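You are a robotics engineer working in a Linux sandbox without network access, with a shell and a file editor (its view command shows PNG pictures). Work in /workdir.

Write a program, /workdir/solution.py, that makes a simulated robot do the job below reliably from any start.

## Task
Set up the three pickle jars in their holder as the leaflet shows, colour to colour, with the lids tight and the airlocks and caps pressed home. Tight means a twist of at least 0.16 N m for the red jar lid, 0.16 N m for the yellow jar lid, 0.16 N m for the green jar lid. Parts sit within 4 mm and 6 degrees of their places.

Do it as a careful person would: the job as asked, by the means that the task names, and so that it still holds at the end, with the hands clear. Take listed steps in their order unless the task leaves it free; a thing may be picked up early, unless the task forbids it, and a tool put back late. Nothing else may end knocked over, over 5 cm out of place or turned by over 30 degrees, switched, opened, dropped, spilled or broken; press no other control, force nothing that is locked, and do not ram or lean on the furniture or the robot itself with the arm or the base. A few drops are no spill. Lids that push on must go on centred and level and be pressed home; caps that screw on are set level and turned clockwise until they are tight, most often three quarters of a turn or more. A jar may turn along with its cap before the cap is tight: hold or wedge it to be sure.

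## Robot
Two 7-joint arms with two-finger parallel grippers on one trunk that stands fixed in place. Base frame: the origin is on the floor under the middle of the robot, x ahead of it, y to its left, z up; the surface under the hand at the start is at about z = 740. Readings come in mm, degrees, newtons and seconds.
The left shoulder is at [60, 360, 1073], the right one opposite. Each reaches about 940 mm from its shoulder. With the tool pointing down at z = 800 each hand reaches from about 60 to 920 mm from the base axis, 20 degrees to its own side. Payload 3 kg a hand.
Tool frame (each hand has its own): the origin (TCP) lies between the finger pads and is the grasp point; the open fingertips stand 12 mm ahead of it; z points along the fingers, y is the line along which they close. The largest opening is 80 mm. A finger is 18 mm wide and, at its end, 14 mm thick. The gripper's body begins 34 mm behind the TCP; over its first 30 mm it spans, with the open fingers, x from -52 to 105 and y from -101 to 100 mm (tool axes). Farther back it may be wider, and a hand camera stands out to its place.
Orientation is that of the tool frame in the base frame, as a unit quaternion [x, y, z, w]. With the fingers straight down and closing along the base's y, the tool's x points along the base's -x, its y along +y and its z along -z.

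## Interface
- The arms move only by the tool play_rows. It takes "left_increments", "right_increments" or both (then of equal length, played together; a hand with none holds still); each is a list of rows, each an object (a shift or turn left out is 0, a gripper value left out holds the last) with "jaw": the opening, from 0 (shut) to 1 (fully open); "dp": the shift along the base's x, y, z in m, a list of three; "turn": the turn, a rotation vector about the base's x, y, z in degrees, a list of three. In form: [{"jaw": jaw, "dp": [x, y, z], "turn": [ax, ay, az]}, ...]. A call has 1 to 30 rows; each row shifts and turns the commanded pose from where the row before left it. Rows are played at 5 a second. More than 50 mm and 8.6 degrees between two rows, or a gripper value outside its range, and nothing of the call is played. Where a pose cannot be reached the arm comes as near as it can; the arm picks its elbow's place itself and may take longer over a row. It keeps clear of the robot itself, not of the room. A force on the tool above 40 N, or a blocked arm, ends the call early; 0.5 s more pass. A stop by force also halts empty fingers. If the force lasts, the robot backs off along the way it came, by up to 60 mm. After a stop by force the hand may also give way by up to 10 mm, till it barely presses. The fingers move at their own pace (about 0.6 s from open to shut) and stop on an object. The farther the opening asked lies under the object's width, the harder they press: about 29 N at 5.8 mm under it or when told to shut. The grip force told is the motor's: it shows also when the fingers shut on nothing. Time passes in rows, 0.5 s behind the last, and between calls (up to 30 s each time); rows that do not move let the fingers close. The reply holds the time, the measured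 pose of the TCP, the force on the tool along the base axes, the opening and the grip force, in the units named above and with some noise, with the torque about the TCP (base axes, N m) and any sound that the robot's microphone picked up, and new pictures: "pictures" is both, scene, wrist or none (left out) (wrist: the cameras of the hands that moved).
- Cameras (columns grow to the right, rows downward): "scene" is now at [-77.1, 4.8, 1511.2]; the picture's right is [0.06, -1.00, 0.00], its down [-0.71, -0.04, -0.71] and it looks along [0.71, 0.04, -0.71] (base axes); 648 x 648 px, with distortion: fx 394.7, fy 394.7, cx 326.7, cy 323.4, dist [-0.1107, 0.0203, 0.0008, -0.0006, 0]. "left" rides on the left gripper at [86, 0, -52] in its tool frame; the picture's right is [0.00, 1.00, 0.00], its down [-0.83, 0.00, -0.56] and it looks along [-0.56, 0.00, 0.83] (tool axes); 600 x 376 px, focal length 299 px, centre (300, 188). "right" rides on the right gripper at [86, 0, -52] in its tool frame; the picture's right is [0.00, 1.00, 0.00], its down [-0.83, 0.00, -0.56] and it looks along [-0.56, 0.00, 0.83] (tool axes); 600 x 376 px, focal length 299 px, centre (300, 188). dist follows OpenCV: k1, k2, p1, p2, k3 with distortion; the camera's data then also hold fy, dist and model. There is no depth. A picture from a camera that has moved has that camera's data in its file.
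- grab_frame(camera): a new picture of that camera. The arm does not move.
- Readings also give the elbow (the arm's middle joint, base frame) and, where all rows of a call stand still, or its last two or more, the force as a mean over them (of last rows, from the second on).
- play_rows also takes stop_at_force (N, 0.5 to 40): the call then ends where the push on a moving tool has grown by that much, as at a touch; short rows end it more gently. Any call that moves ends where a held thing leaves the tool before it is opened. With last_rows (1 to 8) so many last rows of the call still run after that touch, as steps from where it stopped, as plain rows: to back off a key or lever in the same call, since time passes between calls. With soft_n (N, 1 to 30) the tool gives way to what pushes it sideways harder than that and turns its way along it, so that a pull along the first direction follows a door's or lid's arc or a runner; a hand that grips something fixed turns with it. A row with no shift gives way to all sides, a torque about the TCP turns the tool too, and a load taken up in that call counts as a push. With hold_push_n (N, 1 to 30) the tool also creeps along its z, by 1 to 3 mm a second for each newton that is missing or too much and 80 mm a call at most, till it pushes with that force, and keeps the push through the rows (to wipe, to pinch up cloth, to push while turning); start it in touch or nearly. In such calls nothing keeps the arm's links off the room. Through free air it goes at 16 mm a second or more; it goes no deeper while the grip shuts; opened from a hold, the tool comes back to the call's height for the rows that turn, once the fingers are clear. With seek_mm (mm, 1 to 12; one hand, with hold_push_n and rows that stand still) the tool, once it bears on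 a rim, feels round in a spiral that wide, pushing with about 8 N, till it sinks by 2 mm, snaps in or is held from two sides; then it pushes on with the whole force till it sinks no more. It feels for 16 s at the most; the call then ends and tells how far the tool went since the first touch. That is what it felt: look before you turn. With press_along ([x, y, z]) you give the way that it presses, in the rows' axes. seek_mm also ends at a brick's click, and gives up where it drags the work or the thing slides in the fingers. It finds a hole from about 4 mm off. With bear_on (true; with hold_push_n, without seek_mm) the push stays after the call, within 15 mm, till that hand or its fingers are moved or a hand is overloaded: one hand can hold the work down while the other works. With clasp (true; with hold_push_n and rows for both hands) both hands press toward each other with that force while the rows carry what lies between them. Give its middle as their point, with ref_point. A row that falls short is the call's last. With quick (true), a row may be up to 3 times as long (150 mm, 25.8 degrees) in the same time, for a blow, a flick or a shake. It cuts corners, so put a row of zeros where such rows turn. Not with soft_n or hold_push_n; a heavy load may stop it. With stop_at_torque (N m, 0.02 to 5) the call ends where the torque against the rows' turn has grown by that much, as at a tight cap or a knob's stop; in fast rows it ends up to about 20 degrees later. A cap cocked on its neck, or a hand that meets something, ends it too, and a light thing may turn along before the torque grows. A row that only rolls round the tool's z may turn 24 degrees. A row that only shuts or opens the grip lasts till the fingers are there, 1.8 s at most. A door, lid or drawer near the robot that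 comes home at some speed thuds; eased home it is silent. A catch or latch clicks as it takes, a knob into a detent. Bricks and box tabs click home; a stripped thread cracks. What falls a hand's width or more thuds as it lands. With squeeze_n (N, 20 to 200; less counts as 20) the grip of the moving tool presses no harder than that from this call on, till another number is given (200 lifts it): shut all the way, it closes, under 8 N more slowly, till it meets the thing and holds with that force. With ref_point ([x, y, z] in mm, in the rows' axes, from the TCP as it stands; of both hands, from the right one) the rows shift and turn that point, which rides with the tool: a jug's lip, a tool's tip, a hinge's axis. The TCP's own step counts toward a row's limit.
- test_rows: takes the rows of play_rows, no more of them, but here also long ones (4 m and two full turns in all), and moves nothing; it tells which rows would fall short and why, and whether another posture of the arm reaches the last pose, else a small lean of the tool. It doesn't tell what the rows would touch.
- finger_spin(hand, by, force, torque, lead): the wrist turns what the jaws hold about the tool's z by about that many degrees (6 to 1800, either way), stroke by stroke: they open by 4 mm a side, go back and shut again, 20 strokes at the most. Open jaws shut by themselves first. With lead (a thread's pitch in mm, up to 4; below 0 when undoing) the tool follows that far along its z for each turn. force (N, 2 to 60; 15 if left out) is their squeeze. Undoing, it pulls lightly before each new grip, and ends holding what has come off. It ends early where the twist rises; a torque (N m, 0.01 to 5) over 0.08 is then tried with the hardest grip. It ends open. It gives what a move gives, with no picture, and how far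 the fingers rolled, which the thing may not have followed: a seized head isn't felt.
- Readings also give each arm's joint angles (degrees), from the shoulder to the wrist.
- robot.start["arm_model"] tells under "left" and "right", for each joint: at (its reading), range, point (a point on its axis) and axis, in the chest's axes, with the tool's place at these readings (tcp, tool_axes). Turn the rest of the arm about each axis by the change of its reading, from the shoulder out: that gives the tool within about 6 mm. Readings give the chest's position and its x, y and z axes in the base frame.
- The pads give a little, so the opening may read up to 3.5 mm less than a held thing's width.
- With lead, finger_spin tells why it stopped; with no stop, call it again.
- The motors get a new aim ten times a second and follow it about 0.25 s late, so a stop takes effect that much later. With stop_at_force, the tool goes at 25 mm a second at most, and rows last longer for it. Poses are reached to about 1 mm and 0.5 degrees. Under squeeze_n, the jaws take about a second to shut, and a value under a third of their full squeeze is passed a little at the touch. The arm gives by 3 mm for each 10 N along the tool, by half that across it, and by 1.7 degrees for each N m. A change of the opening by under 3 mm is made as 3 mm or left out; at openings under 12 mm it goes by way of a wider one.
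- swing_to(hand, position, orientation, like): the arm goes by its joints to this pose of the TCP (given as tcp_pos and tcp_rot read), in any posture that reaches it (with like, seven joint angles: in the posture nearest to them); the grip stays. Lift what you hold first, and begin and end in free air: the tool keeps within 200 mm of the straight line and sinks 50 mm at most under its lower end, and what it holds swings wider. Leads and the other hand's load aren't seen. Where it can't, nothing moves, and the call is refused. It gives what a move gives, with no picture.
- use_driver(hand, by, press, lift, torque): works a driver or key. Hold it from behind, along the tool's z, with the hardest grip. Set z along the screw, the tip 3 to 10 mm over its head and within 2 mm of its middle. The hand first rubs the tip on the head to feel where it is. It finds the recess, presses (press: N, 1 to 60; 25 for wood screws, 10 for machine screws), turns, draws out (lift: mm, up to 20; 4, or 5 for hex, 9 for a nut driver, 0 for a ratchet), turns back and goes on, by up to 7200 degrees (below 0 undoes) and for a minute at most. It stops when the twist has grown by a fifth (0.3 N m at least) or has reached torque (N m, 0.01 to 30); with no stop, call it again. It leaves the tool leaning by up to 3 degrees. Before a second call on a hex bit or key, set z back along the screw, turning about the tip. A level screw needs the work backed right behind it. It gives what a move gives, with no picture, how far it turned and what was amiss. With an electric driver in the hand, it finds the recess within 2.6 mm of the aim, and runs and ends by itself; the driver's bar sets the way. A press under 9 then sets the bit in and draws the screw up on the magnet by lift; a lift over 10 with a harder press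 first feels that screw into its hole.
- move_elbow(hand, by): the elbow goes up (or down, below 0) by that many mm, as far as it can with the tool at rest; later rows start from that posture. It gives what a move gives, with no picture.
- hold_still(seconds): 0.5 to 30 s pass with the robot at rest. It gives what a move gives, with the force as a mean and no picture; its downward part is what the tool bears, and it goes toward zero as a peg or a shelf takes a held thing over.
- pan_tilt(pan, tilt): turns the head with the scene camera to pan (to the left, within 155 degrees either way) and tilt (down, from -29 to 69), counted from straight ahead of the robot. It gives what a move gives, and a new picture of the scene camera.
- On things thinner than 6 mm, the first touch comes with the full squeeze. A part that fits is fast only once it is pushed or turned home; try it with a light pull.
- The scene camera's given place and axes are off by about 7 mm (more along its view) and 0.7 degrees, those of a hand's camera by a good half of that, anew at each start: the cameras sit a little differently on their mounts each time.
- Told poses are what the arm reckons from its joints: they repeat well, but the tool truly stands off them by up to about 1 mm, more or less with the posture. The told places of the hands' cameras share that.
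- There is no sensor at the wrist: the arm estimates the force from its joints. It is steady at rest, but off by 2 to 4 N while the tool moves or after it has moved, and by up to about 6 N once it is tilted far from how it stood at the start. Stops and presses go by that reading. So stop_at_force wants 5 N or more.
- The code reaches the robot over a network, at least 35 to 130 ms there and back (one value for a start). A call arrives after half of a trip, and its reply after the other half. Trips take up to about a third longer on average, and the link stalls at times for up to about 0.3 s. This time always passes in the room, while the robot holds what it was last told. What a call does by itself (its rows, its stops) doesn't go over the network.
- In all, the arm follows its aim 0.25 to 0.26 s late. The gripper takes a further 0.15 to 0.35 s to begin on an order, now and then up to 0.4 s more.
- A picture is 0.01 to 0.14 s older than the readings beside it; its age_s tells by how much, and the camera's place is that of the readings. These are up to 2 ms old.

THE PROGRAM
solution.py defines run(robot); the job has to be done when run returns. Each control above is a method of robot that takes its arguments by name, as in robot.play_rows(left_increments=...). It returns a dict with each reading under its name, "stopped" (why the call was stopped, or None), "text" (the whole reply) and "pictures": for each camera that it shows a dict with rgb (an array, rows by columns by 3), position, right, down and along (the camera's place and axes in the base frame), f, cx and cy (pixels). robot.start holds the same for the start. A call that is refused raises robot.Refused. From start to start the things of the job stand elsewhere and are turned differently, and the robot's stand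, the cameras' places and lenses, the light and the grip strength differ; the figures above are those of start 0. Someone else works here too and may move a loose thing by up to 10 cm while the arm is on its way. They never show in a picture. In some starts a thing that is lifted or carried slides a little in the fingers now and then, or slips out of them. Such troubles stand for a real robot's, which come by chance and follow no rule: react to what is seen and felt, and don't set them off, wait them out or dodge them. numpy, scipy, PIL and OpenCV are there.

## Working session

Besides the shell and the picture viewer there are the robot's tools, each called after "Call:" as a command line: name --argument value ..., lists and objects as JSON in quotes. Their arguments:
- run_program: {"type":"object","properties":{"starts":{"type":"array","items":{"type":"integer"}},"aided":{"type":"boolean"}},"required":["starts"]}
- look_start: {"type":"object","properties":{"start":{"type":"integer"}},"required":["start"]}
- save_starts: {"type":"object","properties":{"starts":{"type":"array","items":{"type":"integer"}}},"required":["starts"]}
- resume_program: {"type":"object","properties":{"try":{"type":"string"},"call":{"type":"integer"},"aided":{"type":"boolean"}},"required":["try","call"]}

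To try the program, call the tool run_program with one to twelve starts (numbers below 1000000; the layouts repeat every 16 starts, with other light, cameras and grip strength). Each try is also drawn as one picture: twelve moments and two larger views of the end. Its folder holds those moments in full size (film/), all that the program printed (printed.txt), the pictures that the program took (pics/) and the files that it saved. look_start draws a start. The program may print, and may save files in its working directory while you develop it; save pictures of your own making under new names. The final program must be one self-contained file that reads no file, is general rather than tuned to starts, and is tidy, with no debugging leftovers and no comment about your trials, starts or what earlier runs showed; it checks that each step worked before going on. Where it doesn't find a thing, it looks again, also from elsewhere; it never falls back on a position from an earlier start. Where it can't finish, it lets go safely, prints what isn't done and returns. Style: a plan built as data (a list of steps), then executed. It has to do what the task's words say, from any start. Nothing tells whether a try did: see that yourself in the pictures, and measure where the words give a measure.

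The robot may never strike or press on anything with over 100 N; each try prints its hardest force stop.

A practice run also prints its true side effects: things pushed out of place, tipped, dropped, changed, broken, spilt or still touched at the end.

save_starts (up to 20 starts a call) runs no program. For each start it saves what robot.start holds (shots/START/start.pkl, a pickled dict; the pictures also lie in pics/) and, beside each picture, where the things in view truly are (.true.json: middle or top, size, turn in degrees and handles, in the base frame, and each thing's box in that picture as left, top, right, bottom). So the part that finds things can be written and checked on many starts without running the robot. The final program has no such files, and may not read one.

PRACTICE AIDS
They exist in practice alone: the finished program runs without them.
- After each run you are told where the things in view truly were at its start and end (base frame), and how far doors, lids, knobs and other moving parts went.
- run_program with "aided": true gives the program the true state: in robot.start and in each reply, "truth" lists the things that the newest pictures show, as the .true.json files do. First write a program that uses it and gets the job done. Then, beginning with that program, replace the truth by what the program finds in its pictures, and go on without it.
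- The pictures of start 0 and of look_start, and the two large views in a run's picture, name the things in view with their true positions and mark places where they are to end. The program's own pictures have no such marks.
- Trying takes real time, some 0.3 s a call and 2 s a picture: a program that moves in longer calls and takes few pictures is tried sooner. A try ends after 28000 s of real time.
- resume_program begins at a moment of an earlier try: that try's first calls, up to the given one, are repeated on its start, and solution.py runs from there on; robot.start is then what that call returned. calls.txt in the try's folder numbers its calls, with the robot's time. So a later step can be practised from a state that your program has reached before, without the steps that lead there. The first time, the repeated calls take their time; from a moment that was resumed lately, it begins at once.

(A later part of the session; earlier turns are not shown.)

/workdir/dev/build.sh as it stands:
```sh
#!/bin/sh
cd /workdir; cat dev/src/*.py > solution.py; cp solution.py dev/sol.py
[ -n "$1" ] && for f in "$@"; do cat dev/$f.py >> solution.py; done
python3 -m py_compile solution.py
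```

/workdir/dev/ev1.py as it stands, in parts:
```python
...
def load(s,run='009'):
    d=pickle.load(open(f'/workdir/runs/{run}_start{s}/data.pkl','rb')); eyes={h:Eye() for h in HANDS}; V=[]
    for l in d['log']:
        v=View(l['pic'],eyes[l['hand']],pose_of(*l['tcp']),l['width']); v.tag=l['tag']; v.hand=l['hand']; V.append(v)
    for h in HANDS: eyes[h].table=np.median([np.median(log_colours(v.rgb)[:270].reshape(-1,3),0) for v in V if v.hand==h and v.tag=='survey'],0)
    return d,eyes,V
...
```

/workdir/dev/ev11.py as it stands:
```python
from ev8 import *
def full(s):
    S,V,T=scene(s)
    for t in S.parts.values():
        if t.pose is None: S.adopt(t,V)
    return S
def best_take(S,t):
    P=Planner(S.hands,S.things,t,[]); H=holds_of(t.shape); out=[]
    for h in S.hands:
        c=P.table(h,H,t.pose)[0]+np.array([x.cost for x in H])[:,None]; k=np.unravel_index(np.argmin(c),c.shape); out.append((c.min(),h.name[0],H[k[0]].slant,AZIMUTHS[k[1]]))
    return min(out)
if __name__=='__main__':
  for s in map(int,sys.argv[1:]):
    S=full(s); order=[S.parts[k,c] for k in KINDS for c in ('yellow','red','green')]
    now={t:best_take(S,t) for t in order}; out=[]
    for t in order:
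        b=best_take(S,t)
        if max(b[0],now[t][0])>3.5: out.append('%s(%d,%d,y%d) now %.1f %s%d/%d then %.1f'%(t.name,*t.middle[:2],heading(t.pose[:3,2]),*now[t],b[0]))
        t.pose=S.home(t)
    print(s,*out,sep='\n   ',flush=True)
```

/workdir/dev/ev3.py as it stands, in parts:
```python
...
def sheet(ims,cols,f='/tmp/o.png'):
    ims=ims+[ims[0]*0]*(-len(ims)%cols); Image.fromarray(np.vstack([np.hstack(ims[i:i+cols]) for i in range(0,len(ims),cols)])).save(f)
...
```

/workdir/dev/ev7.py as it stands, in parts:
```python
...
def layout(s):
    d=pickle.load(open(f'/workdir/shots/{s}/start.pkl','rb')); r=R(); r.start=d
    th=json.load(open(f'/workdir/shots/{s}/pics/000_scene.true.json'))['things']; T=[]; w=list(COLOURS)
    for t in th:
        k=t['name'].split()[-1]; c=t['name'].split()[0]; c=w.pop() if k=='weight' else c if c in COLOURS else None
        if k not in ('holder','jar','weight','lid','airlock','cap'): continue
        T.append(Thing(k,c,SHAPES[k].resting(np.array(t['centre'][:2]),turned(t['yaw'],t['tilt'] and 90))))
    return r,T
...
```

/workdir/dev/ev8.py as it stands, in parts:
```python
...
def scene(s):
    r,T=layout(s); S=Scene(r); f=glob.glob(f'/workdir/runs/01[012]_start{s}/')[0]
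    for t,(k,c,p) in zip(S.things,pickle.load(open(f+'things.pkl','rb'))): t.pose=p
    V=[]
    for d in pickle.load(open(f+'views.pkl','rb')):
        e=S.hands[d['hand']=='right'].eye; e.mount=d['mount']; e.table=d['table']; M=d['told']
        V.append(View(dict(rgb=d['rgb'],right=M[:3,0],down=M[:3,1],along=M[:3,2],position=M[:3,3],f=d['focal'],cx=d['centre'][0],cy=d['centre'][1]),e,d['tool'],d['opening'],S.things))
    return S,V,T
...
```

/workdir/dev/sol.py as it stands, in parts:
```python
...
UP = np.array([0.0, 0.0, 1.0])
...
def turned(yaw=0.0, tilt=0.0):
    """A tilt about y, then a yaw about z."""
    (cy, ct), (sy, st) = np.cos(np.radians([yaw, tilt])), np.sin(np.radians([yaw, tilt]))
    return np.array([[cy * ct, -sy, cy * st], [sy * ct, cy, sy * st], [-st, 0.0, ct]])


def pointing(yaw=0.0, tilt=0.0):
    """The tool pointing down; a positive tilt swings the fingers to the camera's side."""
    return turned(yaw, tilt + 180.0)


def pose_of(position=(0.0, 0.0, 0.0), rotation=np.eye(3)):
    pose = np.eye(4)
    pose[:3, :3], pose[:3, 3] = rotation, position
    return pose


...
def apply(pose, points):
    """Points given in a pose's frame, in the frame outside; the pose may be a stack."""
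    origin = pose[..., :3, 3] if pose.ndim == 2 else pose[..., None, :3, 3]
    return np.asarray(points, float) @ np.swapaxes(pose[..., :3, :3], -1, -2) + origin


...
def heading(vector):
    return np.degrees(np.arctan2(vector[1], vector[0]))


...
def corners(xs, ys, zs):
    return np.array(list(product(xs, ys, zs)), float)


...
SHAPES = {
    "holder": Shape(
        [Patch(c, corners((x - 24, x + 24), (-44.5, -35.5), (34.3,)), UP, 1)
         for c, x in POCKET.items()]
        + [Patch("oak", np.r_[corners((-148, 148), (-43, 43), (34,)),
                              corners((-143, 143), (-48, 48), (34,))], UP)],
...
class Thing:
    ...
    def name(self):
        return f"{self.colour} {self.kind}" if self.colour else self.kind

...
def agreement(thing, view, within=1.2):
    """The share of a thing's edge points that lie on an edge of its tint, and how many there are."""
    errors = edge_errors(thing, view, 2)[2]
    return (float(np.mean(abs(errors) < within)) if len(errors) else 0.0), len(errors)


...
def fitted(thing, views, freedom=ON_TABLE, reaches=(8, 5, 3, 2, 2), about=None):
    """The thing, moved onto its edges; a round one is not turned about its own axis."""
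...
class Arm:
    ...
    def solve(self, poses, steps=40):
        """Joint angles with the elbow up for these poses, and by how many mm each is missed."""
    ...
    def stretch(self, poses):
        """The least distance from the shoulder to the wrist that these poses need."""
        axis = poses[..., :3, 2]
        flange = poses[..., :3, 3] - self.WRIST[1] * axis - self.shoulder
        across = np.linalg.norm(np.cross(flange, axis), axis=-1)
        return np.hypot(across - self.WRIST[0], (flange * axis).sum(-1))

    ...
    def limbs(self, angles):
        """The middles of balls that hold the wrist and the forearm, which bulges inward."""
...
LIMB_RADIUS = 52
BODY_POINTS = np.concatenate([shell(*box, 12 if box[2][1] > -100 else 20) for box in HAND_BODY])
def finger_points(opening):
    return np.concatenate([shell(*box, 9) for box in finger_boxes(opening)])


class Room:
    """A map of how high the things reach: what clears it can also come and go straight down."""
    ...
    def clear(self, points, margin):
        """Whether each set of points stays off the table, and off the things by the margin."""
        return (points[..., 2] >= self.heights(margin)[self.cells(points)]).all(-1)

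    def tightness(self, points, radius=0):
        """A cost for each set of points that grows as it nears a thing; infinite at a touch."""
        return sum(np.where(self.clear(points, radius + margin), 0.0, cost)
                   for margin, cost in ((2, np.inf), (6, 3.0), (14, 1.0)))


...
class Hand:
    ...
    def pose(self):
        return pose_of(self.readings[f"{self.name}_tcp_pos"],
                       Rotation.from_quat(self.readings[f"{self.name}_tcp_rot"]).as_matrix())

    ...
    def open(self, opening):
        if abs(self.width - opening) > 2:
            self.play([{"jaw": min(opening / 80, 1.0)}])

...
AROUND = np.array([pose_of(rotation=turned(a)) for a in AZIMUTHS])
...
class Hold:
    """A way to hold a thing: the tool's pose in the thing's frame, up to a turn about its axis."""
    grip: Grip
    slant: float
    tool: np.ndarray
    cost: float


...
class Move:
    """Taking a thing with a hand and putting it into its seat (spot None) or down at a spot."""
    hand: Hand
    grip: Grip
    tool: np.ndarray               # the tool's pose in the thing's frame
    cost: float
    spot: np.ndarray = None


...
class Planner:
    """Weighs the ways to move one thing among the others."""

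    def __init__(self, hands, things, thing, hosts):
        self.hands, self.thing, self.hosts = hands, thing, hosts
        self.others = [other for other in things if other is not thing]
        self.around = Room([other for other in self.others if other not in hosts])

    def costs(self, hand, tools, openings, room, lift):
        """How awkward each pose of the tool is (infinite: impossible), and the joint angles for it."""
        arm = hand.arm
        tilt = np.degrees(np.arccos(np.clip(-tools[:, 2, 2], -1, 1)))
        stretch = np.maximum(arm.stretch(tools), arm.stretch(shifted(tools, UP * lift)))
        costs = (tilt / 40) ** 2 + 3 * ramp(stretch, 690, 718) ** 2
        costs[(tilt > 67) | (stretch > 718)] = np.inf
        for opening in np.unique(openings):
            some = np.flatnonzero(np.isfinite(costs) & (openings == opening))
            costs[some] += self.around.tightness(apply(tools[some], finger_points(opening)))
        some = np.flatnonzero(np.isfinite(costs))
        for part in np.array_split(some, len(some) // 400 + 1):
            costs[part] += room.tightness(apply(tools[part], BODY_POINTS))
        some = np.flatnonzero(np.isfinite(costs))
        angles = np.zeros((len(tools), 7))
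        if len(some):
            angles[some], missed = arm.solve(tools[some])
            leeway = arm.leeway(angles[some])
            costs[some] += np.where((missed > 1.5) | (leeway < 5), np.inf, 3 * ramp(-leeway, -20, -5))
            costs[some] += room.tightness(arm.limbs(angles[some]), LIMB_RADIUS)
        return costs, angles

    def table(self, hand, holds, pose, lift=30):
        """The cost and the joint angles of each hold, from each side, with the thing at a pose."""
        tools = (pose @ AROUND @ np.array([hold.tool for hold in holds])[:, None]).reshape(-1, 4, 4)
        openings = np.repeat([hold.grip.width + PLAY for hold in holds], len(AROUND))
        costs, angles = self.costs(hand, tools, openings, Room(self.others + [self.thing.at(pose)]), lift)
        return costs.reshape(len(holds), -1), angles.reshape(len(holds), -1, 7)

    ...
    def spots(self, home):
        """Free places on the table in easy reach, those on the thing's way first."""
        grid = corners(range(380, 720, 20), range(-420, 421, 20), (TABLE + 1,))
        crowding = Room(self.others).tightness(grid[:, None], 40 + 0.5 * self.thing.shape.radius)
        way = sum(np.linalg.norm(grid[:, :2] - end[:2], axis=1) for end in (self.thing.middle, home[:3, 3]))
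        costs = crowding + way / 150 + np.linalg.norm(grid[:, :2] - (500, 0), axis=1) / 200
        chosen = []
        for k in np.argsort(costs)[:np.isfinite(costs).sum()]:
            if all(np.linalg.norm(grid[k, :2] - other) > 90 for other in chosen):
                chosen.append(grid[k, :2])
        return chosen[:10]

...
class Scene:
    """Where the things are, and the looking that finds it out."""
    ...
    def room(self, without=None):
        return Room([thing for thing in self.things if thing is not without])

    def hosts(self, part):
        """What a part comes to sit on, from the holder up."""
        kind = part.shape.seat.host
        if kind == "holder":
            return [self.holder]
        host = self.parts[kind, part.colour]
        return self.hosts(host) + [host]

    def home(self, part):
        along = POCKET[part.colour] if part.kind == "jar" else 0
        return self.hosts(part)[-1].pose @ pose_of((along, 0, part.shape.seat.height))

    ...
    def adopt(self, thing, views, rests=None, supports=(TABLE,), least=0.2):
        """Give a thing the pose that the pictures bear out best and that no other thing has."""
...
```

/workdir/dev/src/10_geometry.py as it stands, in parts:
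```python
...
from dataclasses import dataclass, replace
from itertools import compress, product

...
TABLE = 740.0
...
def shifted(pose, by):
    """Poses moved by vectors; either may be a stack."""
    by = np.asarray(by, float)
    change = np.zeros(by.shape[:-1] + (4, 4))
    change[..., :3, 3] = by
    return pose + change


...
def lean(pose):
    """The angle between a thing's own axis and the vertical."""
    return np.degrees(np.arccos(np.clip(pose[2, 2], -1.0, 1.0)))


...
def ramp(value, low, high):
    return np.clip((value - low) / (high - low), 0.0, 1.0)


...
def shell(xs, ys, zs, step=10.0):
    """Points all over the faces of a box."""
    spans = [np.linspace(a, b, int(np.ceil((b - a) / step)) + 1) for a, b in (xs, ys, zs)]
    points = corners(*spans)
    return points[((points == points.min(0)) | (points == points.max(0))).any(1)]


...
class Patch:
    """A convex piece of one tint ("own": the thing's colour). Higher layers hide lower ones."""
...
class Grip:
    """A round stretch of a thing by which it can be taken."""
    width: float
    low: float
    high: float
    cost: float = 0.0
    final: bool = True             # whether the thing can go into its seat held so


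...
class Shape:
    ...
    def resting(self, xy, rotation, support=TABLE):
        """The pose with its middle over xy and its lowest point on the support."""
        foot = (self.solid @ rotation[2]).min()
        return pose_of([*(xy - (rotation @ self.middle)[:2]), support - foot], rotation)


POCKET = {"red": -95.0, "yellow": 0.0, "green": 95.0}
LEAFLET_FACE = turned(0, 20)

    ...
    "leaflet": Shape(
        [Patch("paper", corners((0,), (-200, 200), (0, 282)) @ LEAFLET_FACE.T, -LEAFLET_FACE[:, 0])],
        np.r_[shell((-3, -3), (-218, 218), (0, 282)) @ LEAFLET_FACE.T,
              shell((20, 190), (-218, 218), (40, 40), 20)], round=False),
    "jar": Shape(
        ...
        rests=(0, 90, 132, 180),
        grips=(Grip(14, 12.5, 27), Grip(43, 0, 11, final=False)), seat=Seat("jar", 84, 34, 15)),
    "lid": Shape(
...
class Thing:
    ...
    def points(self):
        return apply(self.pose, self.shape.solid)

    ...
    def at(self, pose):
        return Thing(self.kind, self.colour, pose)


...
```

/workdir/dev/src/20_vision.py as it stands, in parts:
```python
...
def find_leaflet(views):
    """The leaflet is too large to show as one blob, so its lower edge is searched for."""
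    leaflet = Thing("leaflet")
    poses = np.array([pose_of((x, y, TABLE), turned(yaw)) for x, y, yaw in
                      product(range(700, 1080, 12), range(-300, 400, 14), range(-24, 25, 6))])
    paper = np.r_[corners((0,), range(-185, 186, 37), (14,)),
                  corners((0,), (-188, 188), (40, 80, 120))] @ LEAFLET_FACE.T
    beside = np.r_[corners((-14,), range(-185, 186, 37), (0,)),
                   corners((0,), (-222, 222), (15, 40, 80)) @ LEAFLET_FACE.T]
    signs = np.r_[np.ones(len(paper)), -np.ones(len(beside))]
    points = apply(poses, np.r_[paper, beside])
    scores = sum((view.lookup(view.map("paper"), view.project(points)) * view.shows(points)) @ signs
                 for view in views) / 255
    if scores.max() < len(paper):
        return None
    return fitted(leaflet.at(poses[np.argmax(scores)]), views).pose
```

View /workdir/start0/pics/000_scene.png

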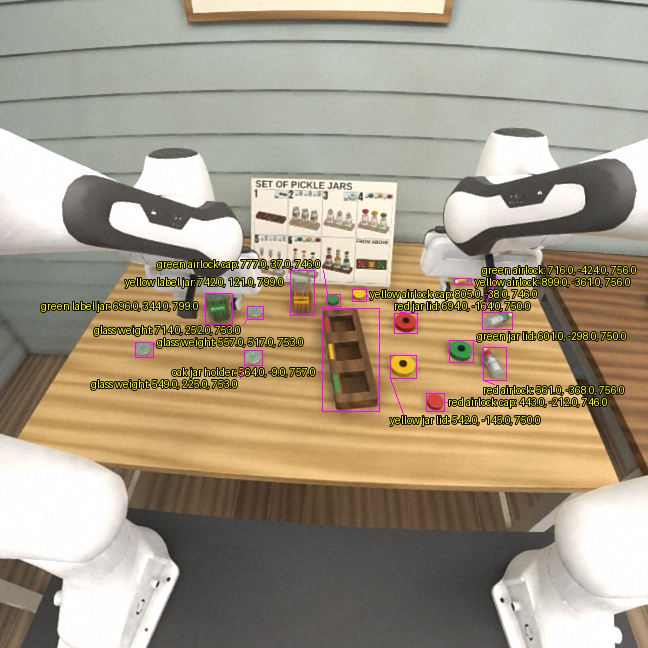

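```bash
cd /workdir && cat > dev/ev12.py <<'EOF'
from ev8 import *
import sol
TR={0:(948,79,-1),3:(973,29,3),11:(1021,-9,3)}
D={s:scene(s) for s in TR}
for w,tilt in ((210,23),(210,25),(210,27),(210,30),(210,33)):
    h=265/np.cos(np.radians(tilt))
    F=turned(0,tilt); SHAPES['leaflet'].patches[0].points=corners((0,),(-w,w),(0,h))@F.T; SHAPES['leaflet'].patches[0].facing=-F[:,0]; out=[]
    for s in TR:
        S,V,T=D[s]; L=fitted(S.leaflet,V,reaches=(10,8,6,4,3,2)); c=apply(L.pose,[96.5,0,0])
        a=[agreement(L,v) for v in V]
        out.append('%s yaw %.1f agree %.2f'%((c[:2]-TR[s][:2]).round(1),heading(L.pose[:3,0])-TR[s][2],sum(x*n for x,n in a)/sum(n for x,n in a)))
    print(w,tilt,round(h),*out,sep=' | ')
EOF
python3 dev/ev12.py; python3 - <<'EOF'
import json
for s in (0,3):
    th=json.load(open(f'/workdir/shots/{s}/pics/000_scene.true.json'))
    print([k for k in th]); print([t['name'] for t in th['things']])
    print([t for t in th['things'] if 'leaf' in t['name'] or 'rack' in t['name']])
EOF
ls runs shots
```

```text
210 | 23 | 288 | [ 4.3 -1.8] yaw -0.1 agree 0.58 | [2. 0.] yaw -0.7 agree 0.31 | [0.9 1.8] yaw 0.8 agree 0.63
210 | 25 | 292 | [ 3.9 -1.7] yaw -0.1 agree 0.62 | [1.6 0.3] yaw -0.5 agree 0.42 | [0.7 2.1] yaw 0.8 agree 0.67
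210 | 27 | 297 | [ 3.4 -1.4] yaw 0.0 agree 0.62 | [1.  0.6] yaw -0.2 agree 0.58 | [0.3 2.3] yaw 0.7 agree 0.66
210 | 30 | 306 | [ 3.2 -1.9] yaw 0.1 agree 0.53 | [0.7 1.6] yaw 0.6 agree 0.87 | [0.5 3.2] yaw 0.8 agree 0.66
210 | 33 | 316 | [ 3.5 -2.7] yaw -0.0 agree 0.49 | [4.3 4.4] yaw 2.6 agree 0.69 | [1.  4.5] yaw 0.7 agree 0.68
['time_s', 'things']
['oak jar holder', 'red label jar', 'glass weight', 'yellow label jar', 'glass weight', 'green label jar', 'glass weight', 'red jar lid', 'red airlock', 'red airlock cap', 'yellow jar lid', 'yellow airlock', 'yellow airlock cap', 'green jar lid', 'green airlock', 'green airlock cap']
[]
['time_s', 'things']
['oak jar holder', 'red label jar', 'glass weight', 'yellow label jar', 'glass weight', 'green label jar', 'glass weight', 'red jar lid', 'red airlock', 'red airlock cap', 'yellow jar lid', 'yellow airlock', 'yellow airlock cap', 'green jar lid', 'green airlock', 'green airlock cap']
[]
runs:
002_start1
003_start0
004_start0
006_start0
007_start7
008_start7
009_start0
009_start10
009_start15
009_start3
009_start4
009_start5
010_start1
010_start2
011_start0
011_start10
011_start11
011_start12
011_start13
011_start3
011_start4
011_start5
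011_start6
011_start7
011_start8
011_start9
012_start14
012_start15

shots:
0
1
10
1003
1009
11
12
13
14
15
16
19
2
20
25
3
35
4
41
5
6
7
8
9
```

```bash
cd /workdir && python3 - <<'EOF'
import re
p='dev/src/10_geometry.py'; s=open(p).read()
s=s.replace('LEAFLET_FACE = turned(0, 20)','LEAFLET_FACE = turned(0, 27)')
s=s.replace('''[Patch("paper", corners((0,), (-200, 200), (0, 282)) @ LEAFLET_FACE.T, -LEAFLET_FACE[:, 0])],
        np.r_[shell((-3, -3), (-218, 218), (0, 282)) @ LEAFLET_FACE.T,
              shell((20, 190), (-218, 218), (40, 40), 20)], round=False),''','''[Patch("paper", corners((0,), (-210, 210), (0, 297)) @ LEAFLET_FACE.T, -LEAFLET_FACE[:, 0])],
        np.r_[shell((-1, -1), (-212, 212), (0, 297)) @ LEAFLET_FACE.T,
              shell((130, 195), (-212, 212), (265, 265))], round=False),''')
open(p,'w').write(s)
p='dev/src/20_vision.py'; s=open(p).read()
s=s.replace('''corners((0,), (-188, 188), (40, 80, 120))] @ LEAFLET_FACE.T''','''corners((0,), (-198, 198), (40, 80, 120))] @ LEAFLET_FACE.T''')
s=s.replace('''corners((0,), (-222, 222), (15, 40, 80)) @ LEAFLET_FACE.T]''','''corners((0,), (-226, 226), (15, 40, 80)) @ LEAFLET_FACE.T]''')
s=s.replace("return fitted(leaflet.at(poses[np.argmax(scores)]), views).pose","return fitted(leaflet.at(poses[np.argmax(scores)]), views, reaches=(10, 8, 6, 4, 3, 2)).pose")
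open(p,'w').write(s)
EOF
dev/build.sh; cat > dev/ev13.py <<'EOF'
from ev11 import *
import pickle
out={}
for s in range(16):
    S,V,T=scene(s); old=S.leaflet.pose; S.leaflet.pose=find_leaflet(V)
    for t in S.parts.values():
        if t.pose is None: S.adopt(t,V)
    a=[agreement(S.leaflet,v) for v in V]
    print(s,S.leaflet.pose[:2,3].round(),round(heading(S.leaflet.pose[:3,0]),1),(S.leaflet.pose-old)[:2,3].round(),'agree %.2f'%(sum(x*n for x,n in a)/sum(n for x,n in a)),'holder',S.holder.pose[:2,3].round(),round(heading(S.holder.pose[:3,0])),flush=True)
    out[s]=[t.pose for t in S.things]
pickle.dump(out,open('dev/layouts.pkl','wb'))
EOF
python3 dev/ev13.py
```

```text
0 [855.  79.] -1.0 [0. 8.] agree 0.62 holder [563.  -9.] -170
1 [870. -29.] 1.3 [-1.  9.] agree 0.62 holder [678. -28.] -87
2 [887.  89.] -0.2 [-1. -1.] agree 0.57 holder [689.  70.] -90
3 [878.  25.] 2.8 [-1. -3.] agree 0.58 holder [767. 111.] 83
4 [824.  74.] 0.1 [ -1. -10.] agree 0.77 holder [640. 120.] -90
5 [876. 129.] -1.4 [-1.  9.] agree 0.90 holder [689.  69.] -90
6 [851.  92.] 1.4 [-4.  8.] agree 0.64 holder [780.  67.] -88
7 [814.  13.] 1.0 [ -0. -10.] agree 0.69 holder [643.  45.] -95
8 [935. 163.] 1.1 [-0.  9.] agree 0.59 holder [712. 133.] -89
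9 [863. 118.] -0.2 [-1.  2.] agree 0.75 holder [713.  95.] -91
10 [803.  54.] 1.4 [-1.  9.] agree 0.57 holder [620. -11.] -91
11 [925. -14.] 3.9 [-1. -8.] agree 0.64 holder [759.  14.] -91
12 [814.  18.] -0.6 [0. 8.] agree 0.63 holder [648.  -8.] -88
13 [840.  -9.] -0.5 [-1. -8.] agree 0.48 holder [631. -13.] -92
14 [862. 204.] -0.1 [-1.  5.] agree 0.59 holder [659. 171.] -97
15 [935. 153.] 1.8 [-1.  9.] agree 0.59 holder [635. 173.] 179
```

```bash
cd /workdir && cat > dev/lay2.py <<'EOF'
from sol import *
import pickle,sys
from ev7 import layout
from ev3 import sheet
L=pickle.load(open('/workdir/dev/layouts.pkl','rb'))
def world(s):
    r,T=layout(s); S=Scene(r)
    for t,p in zip(S.things,L[s]): t.pose=p
    return S
COL={'red':(220,30,30),'yellow':(210,180,0),'green':(20,150,40),None:(90,90,90)}
def plan_view(S,k=0.42,extra=()):
    im=np.full((int(760*k),int(1150*k),3),255,np.uint8)
    px=lambda P:np.c_[(620-P[:,1])*k,(1100-P[:,0])*k].astype(np.int32)
    for t in S.things:
        if t.pose is None: continue
        c=(120,160,220) if t.kind=='weight' else COL[t.colour]
        cv2.polylines(im,[cv2.convexHull(px(t.points))],True,c,1,cv2.LINE_AA)
        if t.kind=='airlock': cv2.circle(im,tuple(int(x) for x in px(t.pose[None,:3,3])[0]),2,(0,0,0),-1)
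    for P in extra: cv2.polylines(im,[cv2.convexHull(px(P))],True,(0,0,255),1,cv2.LINE_AA)
    return im
if __name__=='__main__':
    ims=[]
    for s in range(16):
        im=plan_view(world(s)); cv2.putText(im,str(s),(4,18),0,.7,(0,0,0),2); im[-1]=0; im[:,-1]=0; ims.append(im)
    sheet(ims,4)
EOF
python3 dev/lay2.py; sed -i 's/^def full(s):/from lay2 import world as full\ndef full0(s):/' dev/ev11.py; python3 dev/ev11.py $(seq 0 15)
```

```text
0
   yellow airlock(897,-360,y-48) now 4.2 r125/180 then 4.2
   yellow cap(804,-38,y-166) now 1.1 r-15/15 then inf
   green cap(776,37,y13) now 5.3 r-20/60 then inf
1
   green airlock(786,-16,y-77) now 6.1 l-115/0 then inf
   green cap(804,-125,y-38) now 1.0 r-5/345 then inf
2
   green airlock(810,71,y-36) now 2.4 l-105/0 then inf
3
   red weight(946,294,y12) now inf l-175/0 then 8.7
   green airlock(829,-133,y94) now inf l-175/0 then inf
4
   yellow airlock(719,-13,y54) now inf l-175/0 then inf
   red airlock(779,-7,y-126) now inf l-175/0 then inf
   yellow cap(921,-182,y7) now 11.9 r55/225 then 11.9
5
6
7
   green airlock(753,55,y-91) now inf l-175/0 then inf
8
   green airlock(859,68,y-37) now inf l-175/0 then inf
9
   yellow jar(961,381,y28) now 11.3 l55/45 then 11.3
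   red airlock(824,79,y125) now inf l-175/0 then inf
10
   red airlock(732,-155,y-41) now inf l-175/0 then inf
   green airlock(503,-60,y104) now 0.0 l90/180 then inf
11
   yellow weight(944,352,y32) now 6.5 l55/210 then 3.8
   red airlock(862,-80,y72) now inf l-175/0 then inf
12
   green airlock(764,-95,y88) now inf l-175/0 then inf
   red cap(761,131,y26) now 0.0 l0/0 then 7.9
13
   red airlock(778,-146,y105) now inf l-175/0 then inf
   green airlock(765,-38,y65) now 4.4 r-115/0 then inf
14
   green airlock(799,22,y118) now 3.4 l70/180 then inf
15
   red airlock(855,140,y2) now 2.4 l115/180 then inf
   green airlock(643,14,y86) now 5.2 l90/180 then 0.0
   red cap(848,68,y-24) now 3.8 l-25/0 then inf
```

View /tmp/o.png

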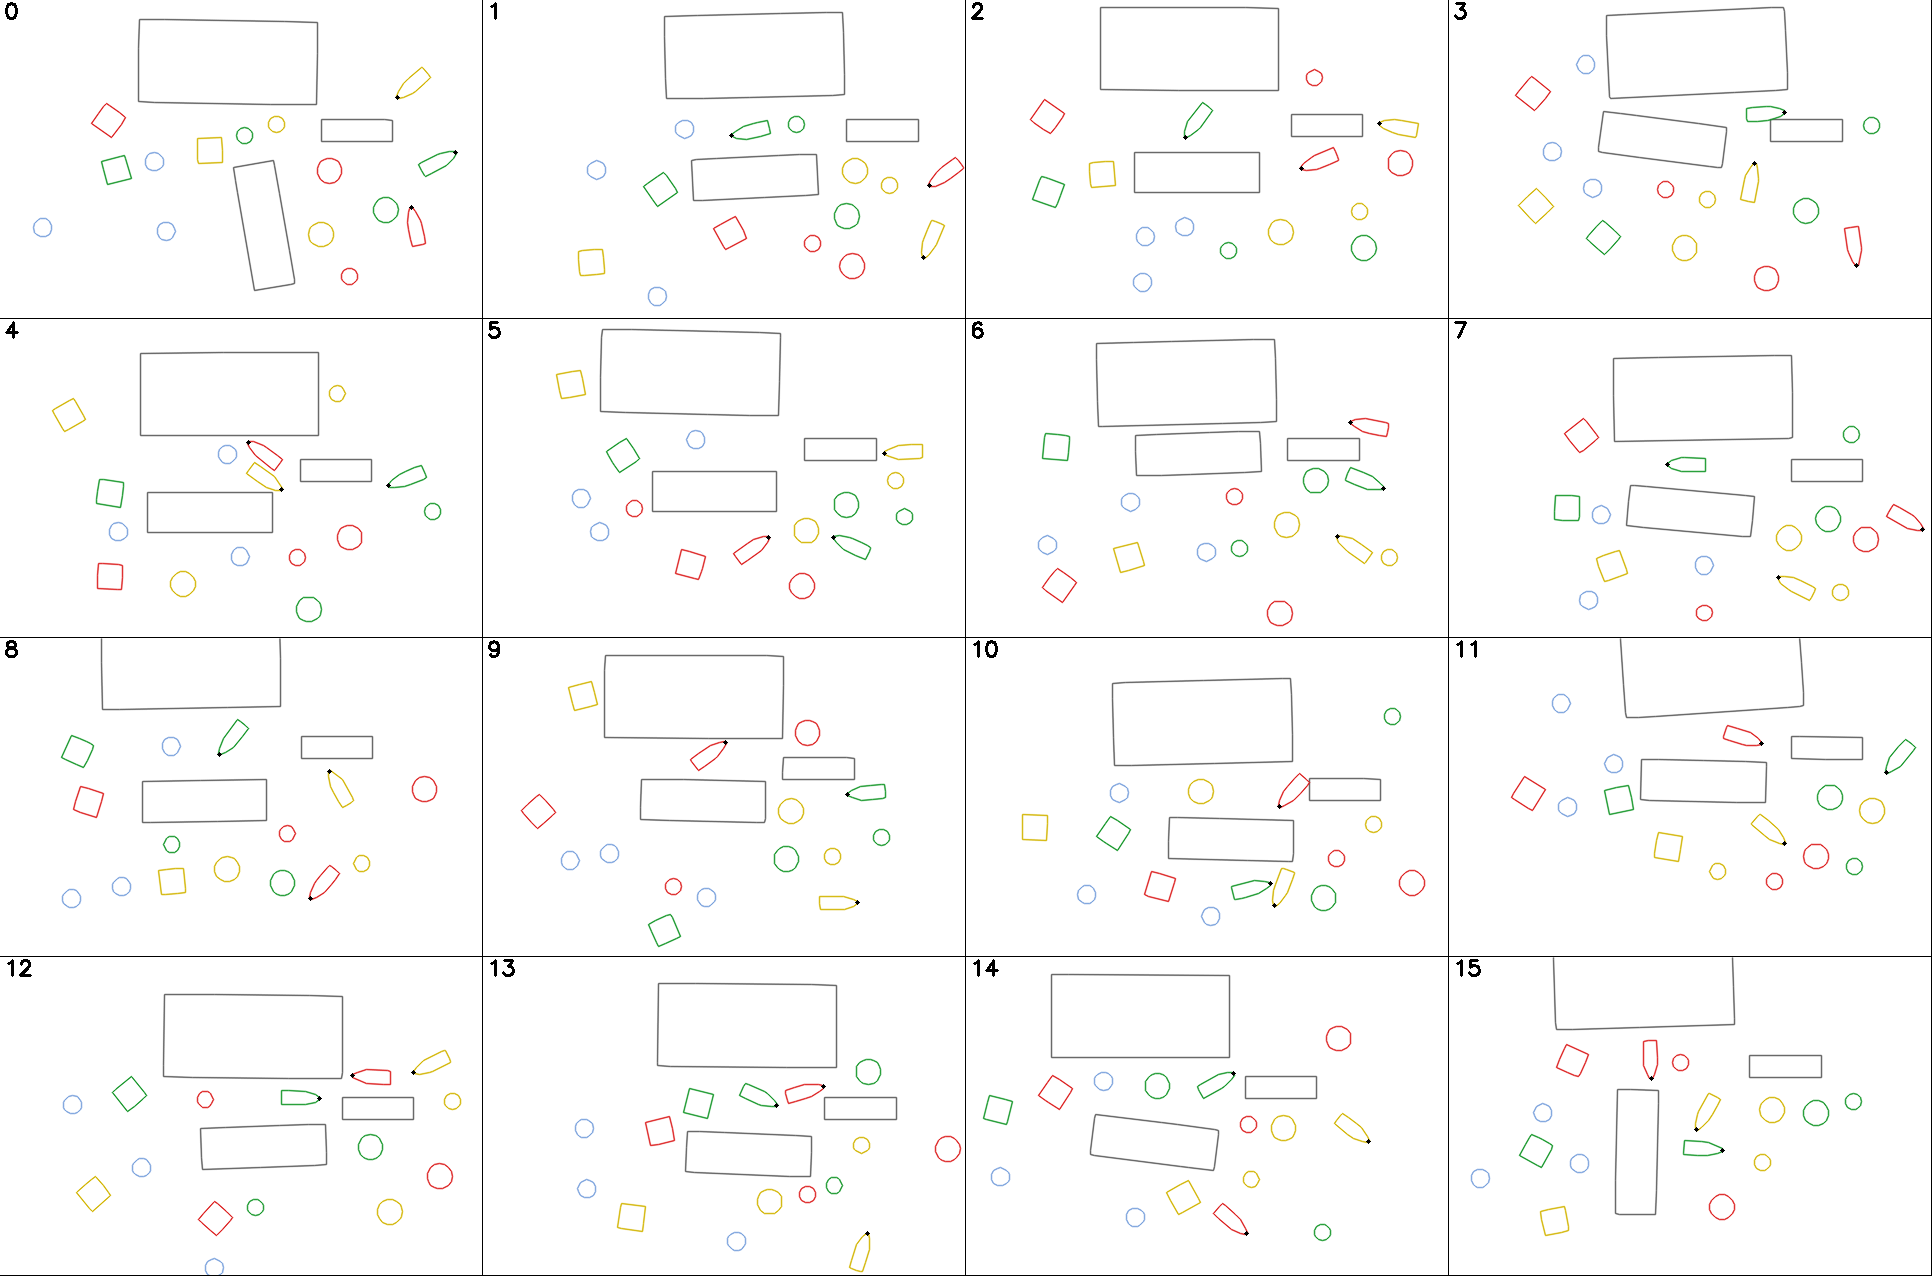

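```bash
cd /workdir && cat > dev/ev14.py <<'EOF'
from lay2 import *
import time
HARD=[(1,'green'),(3,'green'),(4,'red'),(4,'yellow'),(7,'green'),(8,'green'),(9,'red'),(10,'red'),(11,'red'),(12,'green'),(13,'red'),(13,'green'),(14,'green')]
def fine(shape,top):
    H=[]
    for z,way,skew,tilt,back,off in product((49,57,65,73),(90,-90),range(-top,top+1,5),range(-50,51,10),(0,3,6),(0,5,10)):
        R=turned(off)@pointing(0,way)@turned(skew,tilt); th,ta=np.radians([abs(skew),tilt])
        if back/np.cos(ta)+9*abs(np.tan(ta))*(skew!=0)>10: continue
        need=32/np.cos(th)+18/np.cos(ta)*np.tan(th)
        if need>75: continue
        if abs(z-61)+need/2*np.sin(th)+9*np.cos(th)>40: continue
        H.append((pose_of(UP*z-back*R[:,2],R),min(80,5*np.ceil((need+10)/5)),z,skew,tilt,back,off))
    return H
for s,c in HARD:
    S=world(s); t=S.parts['airlock',c]
    if (s,c)==(4,'yellow'): S.parts['airlock','red'].pose=None
    P=Planner(S.hands,S.things,t,[]); room=Room(S.things); H=fine(t.shape,50); t0=time.time()
    tools=(t.pose@AROUND@np.array([h[0] for h in H])[:,None]).reshape(-1,4,4); op=np.repeat([h[1] for h in H],24); idx=np.arange(len(tools))
    low=tools[:,2,3]-abs(tools[:,2,0])*9-abs(tools[:,2,1])*(op/2+14)+12*tools[:,2,2]
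    k=(low>741)&(tools[:,2,2]<-.4); tools,op,idx=tools[k],op[k],idx[k]; out=[]
    for h in S.hands:
        cost,_=P.costs(h,tools,op,room,30); cost+=np.array([abs(H[i//24][3])*.03+H[i//24][5]*.3 for i in idx]); j=np.argmin(cost)
        if np.isfinite(cost[j]):
            m=max([m for m in range(2,16,2) if room.clear(apply(tools[j],BODY_POINTS),m)]); f=max([m for m in range(2,16,2) if P.around.clear(apply(tools[j],finger_points(op[j])),m)])
            out.append('%s %.1f n%d %s az%d body%d fing%d st%.0f'%(h.name[0],cost[j],np.isfinite(cost).sum(),[int(x) for x in H[idx[j]//24][1:]],idx[j]%24*15,m,f,h.arm.stretch(tools[j])))
    print(s,c,len(tools),'%.0fs'%(time.time()-t0),*out,sep=' | ',flush=True)
EOF
python3 dev/ev14.py
```

```text
1 | green | 7512 | 1s | l 2.9 n491 [45, 49, -5, -20, 0, 0] az0 body6 fing6 st701 | r 2.9 n1392 [80, 65, -50, 10, 3, 0] az180 body14 fing14 st700
3 | green | 7512 | 0s | r 3.8 n113 [80, 65, 50, -20, 0, 0] az0 body6 fing10 st676
4 | red | 7512 | 0s | l 4.0 n62 [80, 57, 50, -10, 0, 0] az180 body12 fing6 st700 | r 3.4 n76 [80, 57, 50, -10, 3, 10] az165 body14 fing6 st689
4 | yellow | 7512 | 1s | l 1.1 n1256 [65, 73, 35, 0, 0, 0] az0 body14 fing14 st682 | r 1.1 n992 [65, 73, 35, 0, 0, 0] az0 body14 fing14 st690
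7 | green | 7512 | 1s | l 4.4 n351 [80, 57, -50, 0, 3, 5] az0 body6 fing10 st667 | r 4.3 n357 [80, 65, -50, 20, 0, 0] az180 body6 fing6 st702
8 | green | 7512 | 0s | l 2.3 n128 [50, 49, -15, 30, 0, 0] az180 body8 fing14 st699
9 | red | 7512 | 0s | l 1.9 n606 [55, 57, -25, -10, 0, 0] az180 body6 fing14 st694
10 | red | 7512 | 0s | l 8.0 n35 [45, 49, 0, 20, 3, 5] az180 body6 fing2 st712 | r 3.4 n370 [50, 49, 15, 0, 3, 5] az180 body6 fing6 st612
11 | red | 7512 | 0s | r 7.8 n20 [70, 49, 40, 20, 0, 0] az180 body6 fing6 st717
12 | green | 7512 | 1s | l 10.8 n17 [80, 57, -50, 20, 0, 0] az0 body2 fing4 st697 | r 5.4 n40 [80, 57, 50, 0, 6, 5] az345 body6 fing8 st647
13 | red | 7512 | 1s | l 4.0 n51 [65, 65, -35, 30, 0, 0] az0 body6 fing14 st709 | r 1.3 n1207 [70, 73, -40, 10, 0, 0] az0 body14 fing14 st654
13 | green | 7512 | 1s | l 2.6 n582 [65, 65, 35, 30, 0, 0] az180 body6 fing14 st691 | r 1.5 n950 [50, 49, 15, -10, 0, 0] az0 body8 fing14 st672
14 | green | 7512 | 1s | l 1.2 n1363 [45, 73, -5, -10, 0, 0] az180 body6 fing14 st685 | r 3.1 n248 [80, 65, -50, 30, 0, 0] az0 body8 fing14 st694
```

```bash
cd /workdir
grep -h -i -A1 -B1 "heard" runs/008_start7/printed.txt | head -20; grep -h -i "stopped\|turned\|rolled" runs/007_start7/printed.txt | sort | uniq -c | sort -rn | head -20; sed -n 1,60p dev/ex3.py | grep -n -i "spin" 
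```

```text
  TRUTH  [([499.0, -314.0, 746.0], -95.0, 180, [740.0, 753.0])]
   press [640.9, 48.3, 964.9] w 0.0 g 22.0 F [-1.7, -2.3, 21.3] T [-0.05, 0.2, 0.06] | None | ['heard: snap']
  TRUTH  [([499.0, -314.0, 746.0], -95.0, 180, [740.0, 753.0])]
      1 move right [643  45 855] err [-0.1 -0.2 19.5] 0.11 stopped in row 5 (right hand): the force on the tool changed by as much as was asked; the commanded pose now lies on the row's line, as far along as the tool got F [1.2, 0.2, 1.1] t 53.3
      1 move left [643  45 845] err [-0.1  0.2  8.7] 0.11 stopped in row 8 (left hand): the force on the tool changed by as much as was asked; the commanded pose now lies on the row's line, as far along as the tool got F [0.1, -0.4, -0.4] t 21.6
      1    touch [642.9, 44.8, 874.5] w 57.6 g 29.8 F [1.2, 0.2, 1.1] T [0.08, 0.33, 0.22] | stopped in row 5 (right hand): the force on the tool changed by as much as was asked; the commanded pose now lies on the row's line, as far along as the tool got | ["stopped in row 5 (right hand): the force on the tool changed by as much as was asked; the commanded pose now lies on the row's line, as far along as the tool got"]
      1    spin [643.2, 45.1, 872.1] w 72.6 g 0.0 F [-0.2, 0.5, 1.3] T [-0.1, 0.24, 0.16] | None | ['fingers rolled: 180.0', 'strokes: 3']
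      1    spin [642.8, 45.4, 870.5] w 72.6 g 0.1 F [1.0, -0.2, 0.8] T [-0.03, 0.15, 0.0] | None | ['fingers rolled: 180.0', 'strokes: 3']
      1    spin [642.6, 44.7, 869.7] w 72.9 g 0.0 F [0.8, 0.5, -0.8] T [0.04, 0.14, -0.08] | the twist at the wrist rose to the torque asked for | ['fingers rolled: 83.0', 'strokes: 3', 'stopped: the twist at the wrist rose to the torque asked for']
      1    set [642.9, 45.2, 853.7] w 54.0 g 29.6 F [0.1, -0.4, -0.4] T [-0.05, -0.04, 0.05] | stopped in row 8 (left hand): the force on the tool changed by as much as was asked; the commanded pose now lies on the row's line, as far along as the tool got | ["stopped in row 8 (left hand): the force on the tool changed by as much as was asked; the commanded pose now lies on the row's line, as far along as the tool got"]
34:        b.call('finger_spin',hand=h,by=180,force=25,torque=.3,lead=3); brief(b,h,'spin'); print(b.last['right_joint angles'],b.last['t']); show(b,'yellow jar lid','spun')
```

```bash
cd /workdir && cat > dev/src/50_planner.py <<'EOF'


# ---------------------------------------------------------------- choosing grips and ways

AZIMUTHS = np.arange(0, 360, 15)
AROUND = np.array([pose_of(rotation=turned(a)) for a in AZIMUTHS])
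PLAY = 18.0                        # how much wider than a thing the fingers open for it
EASY = 3.0                         # the cost up to which a pose of the tool counts as easy
DETOUR = 3.0                       # the cost of putting a thing down on its way


@dataclass
class Hold:
    """A way to hold a thing, which can be turned about the thing's axis."""
    grip: Grip
    tool: np.ndarray               # the tool's pose in the thing's frame
    opening: float
    cost: float
    skew: float = 0.0              # how far the fingers stand from square to the thing

    @property
    def slant(self):
        return 180 - lean(self.tool)


@dataclass
class Move:
    """Taking a thing with a hand and putting it into its seat (spot None) or down at a spot."""
    cost: float
    hand: Hand = None
    hold: Hold = None
    spot: np.ndarray = None


def cheapest(moves):
    return min(moves, key=lambda move: move.cost, default=Move(np.inf))


def square_holds(shape, sides=(0,), plays=(PLAY,)):
    """Holds straight across a thing; the fingertips stop short of the far end of each grip."""
    holds = []
    for grip, slant, back, side, play in product(shape.grips, range(-175, 181, 5), (0, 3, 6), sides, plays):
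        if abs(slant) <= grip.slant:
            rotation = pointing(side, slant)
            overhang = 1.5 + abs(rotation[2]) @ [9, 0, 12]
            height = grip.low + overhang if abs(slant) <= 90 else grip.high - overhang
            holds.append(Hold(grip, pose_of(UP * height - back * rotation[:, 2], rotation),
                              grip.width + play, grip.cost + 0.4 * back + 0.12 * (PLAY - play)))
    return holds


def skewed_holds(shape):
    """Holds aslant over a lying cylinder, for where there is no room for the hand across it."""
    holds = []
    skews = [sign * size for size in range(5, 51, 5) for sign in (-1, 1)]
    for grip, way, skew, tilt, back, side in product(shape.grips, (-90, 90), skews, range(-40, 41, 10),
                                                     (0, 3, 6), (0, 5, 10)):
        (cos_skew, cos_tilt), (sin_skew, sin_tilt) = (f(np.radians(np.abs([skew, tilt]))) for f in (np.cos, np.sin))
        span = (grip.width + 18 * sin_skew / cos_tilt) / cos_skew
        middle = (grip.low + grip.high) / 2
        overlap = abs(middle - 61) + span / 2 * sin_skew + 9 * cos_skew
        if span < 75 and overlap < 40 and back + 9 * sin_tilt < 9 * cos_tilt:
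            rotation = pointing(side, way) @ turned(skew, tilt)
            holds.append(Hold(grip, pose_of(UP * middle - back * rotation[:, 2], rotation),
                              min(5 * np.ceil(span / 5) + 10, 80), 0.5 + 0.03 * abs(skew) + 0.3 * back, skew))
    return holds


@cache
def holds_of(kind, thorough=False):
    shape = SHAPES[kind]
    if not thorough:
        return square_holds(shape)
    return square_holds(shape, (0, 5, 10), (PLAY, 10)) + (skewed_holds(shape) if shape.rests[0] else [])


class Planner:
    """Weighs the ways to move one thing among the others."""

    def __init__(self, hands, things, thing, hosts, home):
        self.hands, self.thing, self.holder, self.home = hands, thing, hosts[0], home
        self.others = [other for other in things if other.key != thing.key]
        self.around = Room([other for other in self.others if other.key not in {host.key for host in hosts[1:]}
                            or not other.placed])

    def costs(self, hand, tools, openings, room, lift):
        """How awkward each pose of the tool is (infinite: impossible), and the joint angles for it."""
        arm = hand.arm
        tilt = np.degrees(np.arccos(np.clip(-tools[:, 2, 2], -1, 1)))
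        stretch = np.maximum(arm.stretch(tools), arm.stretch(shifted(tools, UP * lift)))
        tips = tools[:, 2, 3] - 9 * abs(tools[:, 2, 0]) - (openings / 2 + 14) * abs(tools[:, 2, 1]) + 12 * tools[:, 2, 2]
        costs = (tilt / 40) ** 2 + 3 * ramp(stretch, 690, 718) ** 2
        costs[(tilt > 67) | (stretch > 718) | (tips < TABLE + 1)] = np.inf
        for opening in np.unique(openings):
            some = np.flatnonzero(np.isfinite(costs) & (openings == opening))
            costs[some] += self.around.tightness(apply(tools[some], finger_points(opening)))
        some = np.flatnonzero(np.isfinite(costs))
        for part in np.array_split(some, len(some) // 400 + 1):
            costs[part] += room.tightness(apply(tools[part], BODY_POINTS))
        some = np.flatnonzero(np.isfinite(costs))
        angles = np.zeros((len(tools), 7))
        if len(some):
            angles[some], missed = arm.solve(tools[some])
            leeway = arm.leeway(angles[some])
            costs[some] += np.where((missed > 1.5) | (leeway < 5), np.inf, 3 * ramp(-leeway, -20, -5))
            costs[some] += room.tightness(arm.limbs(angles[some]), LIMB_RADIUS)
        return costs, angles

    def table(self, hand, holds, pose, lift=30):
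        """The cost and the joint angles of each hold, from each side, with the thing at a pose."""
        tools = (pose @ AROUND @ np.array([hold.tool for hold in holds])[:, None]).reshape(-1, 4, 4)
        openings = np.repeat([hold.opening for hold in holds], len(AROUND))
        costs, angles = self.costs(hand, tools, openings, Room(self.others + [self.thing.at(pose)]), lift)
        return costs.reshape(len(holds), -1), angles.reshape(len(holds), -1, 7)

    def seating(self, hand, holds):
        """The same for the thing in its seat, where the camera should face the holder's marks."""
        costs, angles = self.table(hand, holds, self.home, self.thing.shape.seat.depth + 25)
        cameras = (self.home @ AROUND @ np.array([hold.tool for hold in holds])[:, None])[..., :3, 0]
        along, across = np.moveaxis(cameras @ self.holder.pose[:3, :2], -1, 0)
        return costs + 0.8 * abs(along) + 0.2 * (1 + across), angles

    def pairing(self, hand, holds, take, put, spot=None):
        """The best hold and sides for a take and a put, both given as tables."""
        (take_costs, take_angles), (put_costs, put_angles) = take, put
        totals = (take_costs[:, :, None] + put_costs[:, None] + np.array([hold.cost for hold in holds])[:, None, None]
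                  + 0.25 * abs(take_angles[:, :, None, 6] - put_angles[:, None, :, 6])
                  + 0.1 * abs(take_angles[:, :, None, 6] - hand.angles[6]))
        if not self.thing.shape.round and spot is None:
            totals[:, (AZIMUTHS[:, None] - AZIMUTHS) % 90 > 0] = np.inf
        best, taken, put = np.unravel_index(np.argmin(totals), totals.shape)
        return Move(totals.min(), hand, replace(holds[best], tool=AROUND[taken] @ holds[best].tool),
                    None if spot is None else spot @ AROUND[put] @ AROUND[taken].T)

    @cached_property
    def seatings(self):
        """For each hand: the holds with which it can seat the thing, and their table."""
        holds = [hold for hold in holds_of(self.thing.kind)
                 if hold.grip.final and hold.slant < self.thing.shape.seat.slant + 1]
        return self.usable(holds, lambda hand: self.seating(hand, holds), len(holds))

    @cached_property
    def takes(self):
        """For each hand: the best holds with which it can take the thing, and their table."""
        for thorough in (False, True):
            holds = holds_of(self.thing.kind, thorough)
            takes = self.usable(holds, lambda hand: self.table(hand, holds, self.thing.pose), 150)
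            if self.least(takes) < EASY:
                break
        return takes

    def usable(self, holds, table, most):
        usable = []
        for hand in self.hands:
            costs, angles = table(hand)
            totals = costs.min(1) + [hold.cost for hold in holds]
            best = np.argsort(totals)[:min(most, np.isfinite(totals).sum())]
            if len(best):
                usable.append((hand, [holds[k] for k in best], (costs[best], angles[best])))
        return usable

    @staticmethod
    def least(takes):
        return min((costs[0].min() + holds[0].cost for _, holds, (costs, _) in takes), default=np.inf)

    @property
    def difficulty(self):
        """The cost of taking the thing at all."""
        return self.least(self.takes)

    def straight(self, start):
        """The best move from a pose straight into the seat."""
        return cheapest(self.pairing(hand, holds, self.table(hand, holds, start), put)
                        for hand, holds, put in self.seatings)

    def relay(self, spot):
        """The best move from where the thing lies to a pose on the table."""
        return cheapest(self.pairing(hand, holds, take, self.table(hand, holds, spot), spot)
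                        for hand, holds, take in self.takes)

    def spots(self):
        """Free places on the table in easy reach, those on the thing's way first."""
        grid = corners(range(380, 720, 20), range(-460, 461, 20), (TABLE + 1,))
        crowding = Room(self.others).tightness(grid[:, None], 30 + 0.7 * self.thing.shape.radius)
        way = sum(np.linalg.norm(grid[:, :2] - end[:2], axis=1) for end in (self.thing.middle, self.home[:3, 3]))
        costs = crowding + way / 150 + np.linalg.norm(grid[:, :2] - (480, 0), axis=1) / 200
        costs += 4 * ramp(-np.linalg.norm(self.holder.points[:, None, :2] - grid[:, :2], axis=2).min(0), -130, -60)
        chosen = []
        for k in np.argsort(costs)[:np.isfinite(costs).sum()]:
            if all(np.linalg.norm(grid[k, :2] - other) > 90 for other in chosen):
                chosen.append(grid[k, :2])
        return chosen[:10]

    def detour(self, later=None):
        """The best move to a spot from where the thing can be seated, as things will stand later."""
        shape, best = self.thing.shape, Move(np.inf)
        if not self.takes:
            return best
        rest = shape.rests[0]
        for xy in self.spots():
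            for yaw in range(0, 360, 45) if rest else (heading(self.holder.pose[:3, 0]),):
                spot = shape.resting(xy, turned(yaw, rest))
                onward = (later or self).straight(spot).cost + DETOUR
                if onward + self.difficulty < best.cost:
                    move = self.relay(spot)
                    best = cheapest([best, replace(move, cost=move.cost + onward)])
            if best.cost < self.difficulty + DETOUR + 6:
                break
        return best

    def overturn(self):
        """The best move that stands an overturned thing on its edge, halfway to upright."""
        for xy in self.spots():
            move = cheapest(self.relay(self.thing.shape.resting(xy, turned(yaw, 90))) for yaw in range(0, 360, 45))
            if np.isfinite(move.cost):
                return move
        return Move(np.inf)

    def choose(self):
        """The best next move on the thing's way to its seat."""
        best = self.straight(self.thing.pose)
        if best.cost > 7:
            best = cheapest([best, self.detour()])
        return self.overturn() if np.isinf(best.cost) and lean(self.thing.pose) > 100 else best

    def side(self, hand, hold):
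        """The best pose in the seat for the thing as it is held."""
        costs, angles = self.seating(hand, [hold])
        costs = costs[0] + 0.25 * abs(angles[0, :, 6] - hand.angles[6])
        if not self.thing.shape.round:
            costs[AZIMUTHS % 90 > 0] = np.inf
        return AROUND[np.argmin(costs)] if np.isfinite(costs.min()) else None
EOF
python3 - <<'EOF'
p='/workdir/dev/src/10_geometry.py'; s=open(p).read()
s=s.replace("from itertools import compress, product","from functools import cache, cached_property\nfrom itertools import product")
s=s.replace('''    final: bool = True             # whether the thing can go into its seat held so
''','''    slant: float = 180.0           # the most that the fingers may lean from the thing's top
    final: bool = True             # whether the thing can go into its seat held so
''')
s=s.replace("Grip(14, 12.5, 27),","Grip(14, 12.5, 27, slant=90),")
s=s.replace('''        return Thing(self.kind, self.colour, pose)
''','''        return replace(self, pose=pose)
''')
open(p,'w').write(s)
EOF
python3 --version
```

```text
Python 3.13.15
```

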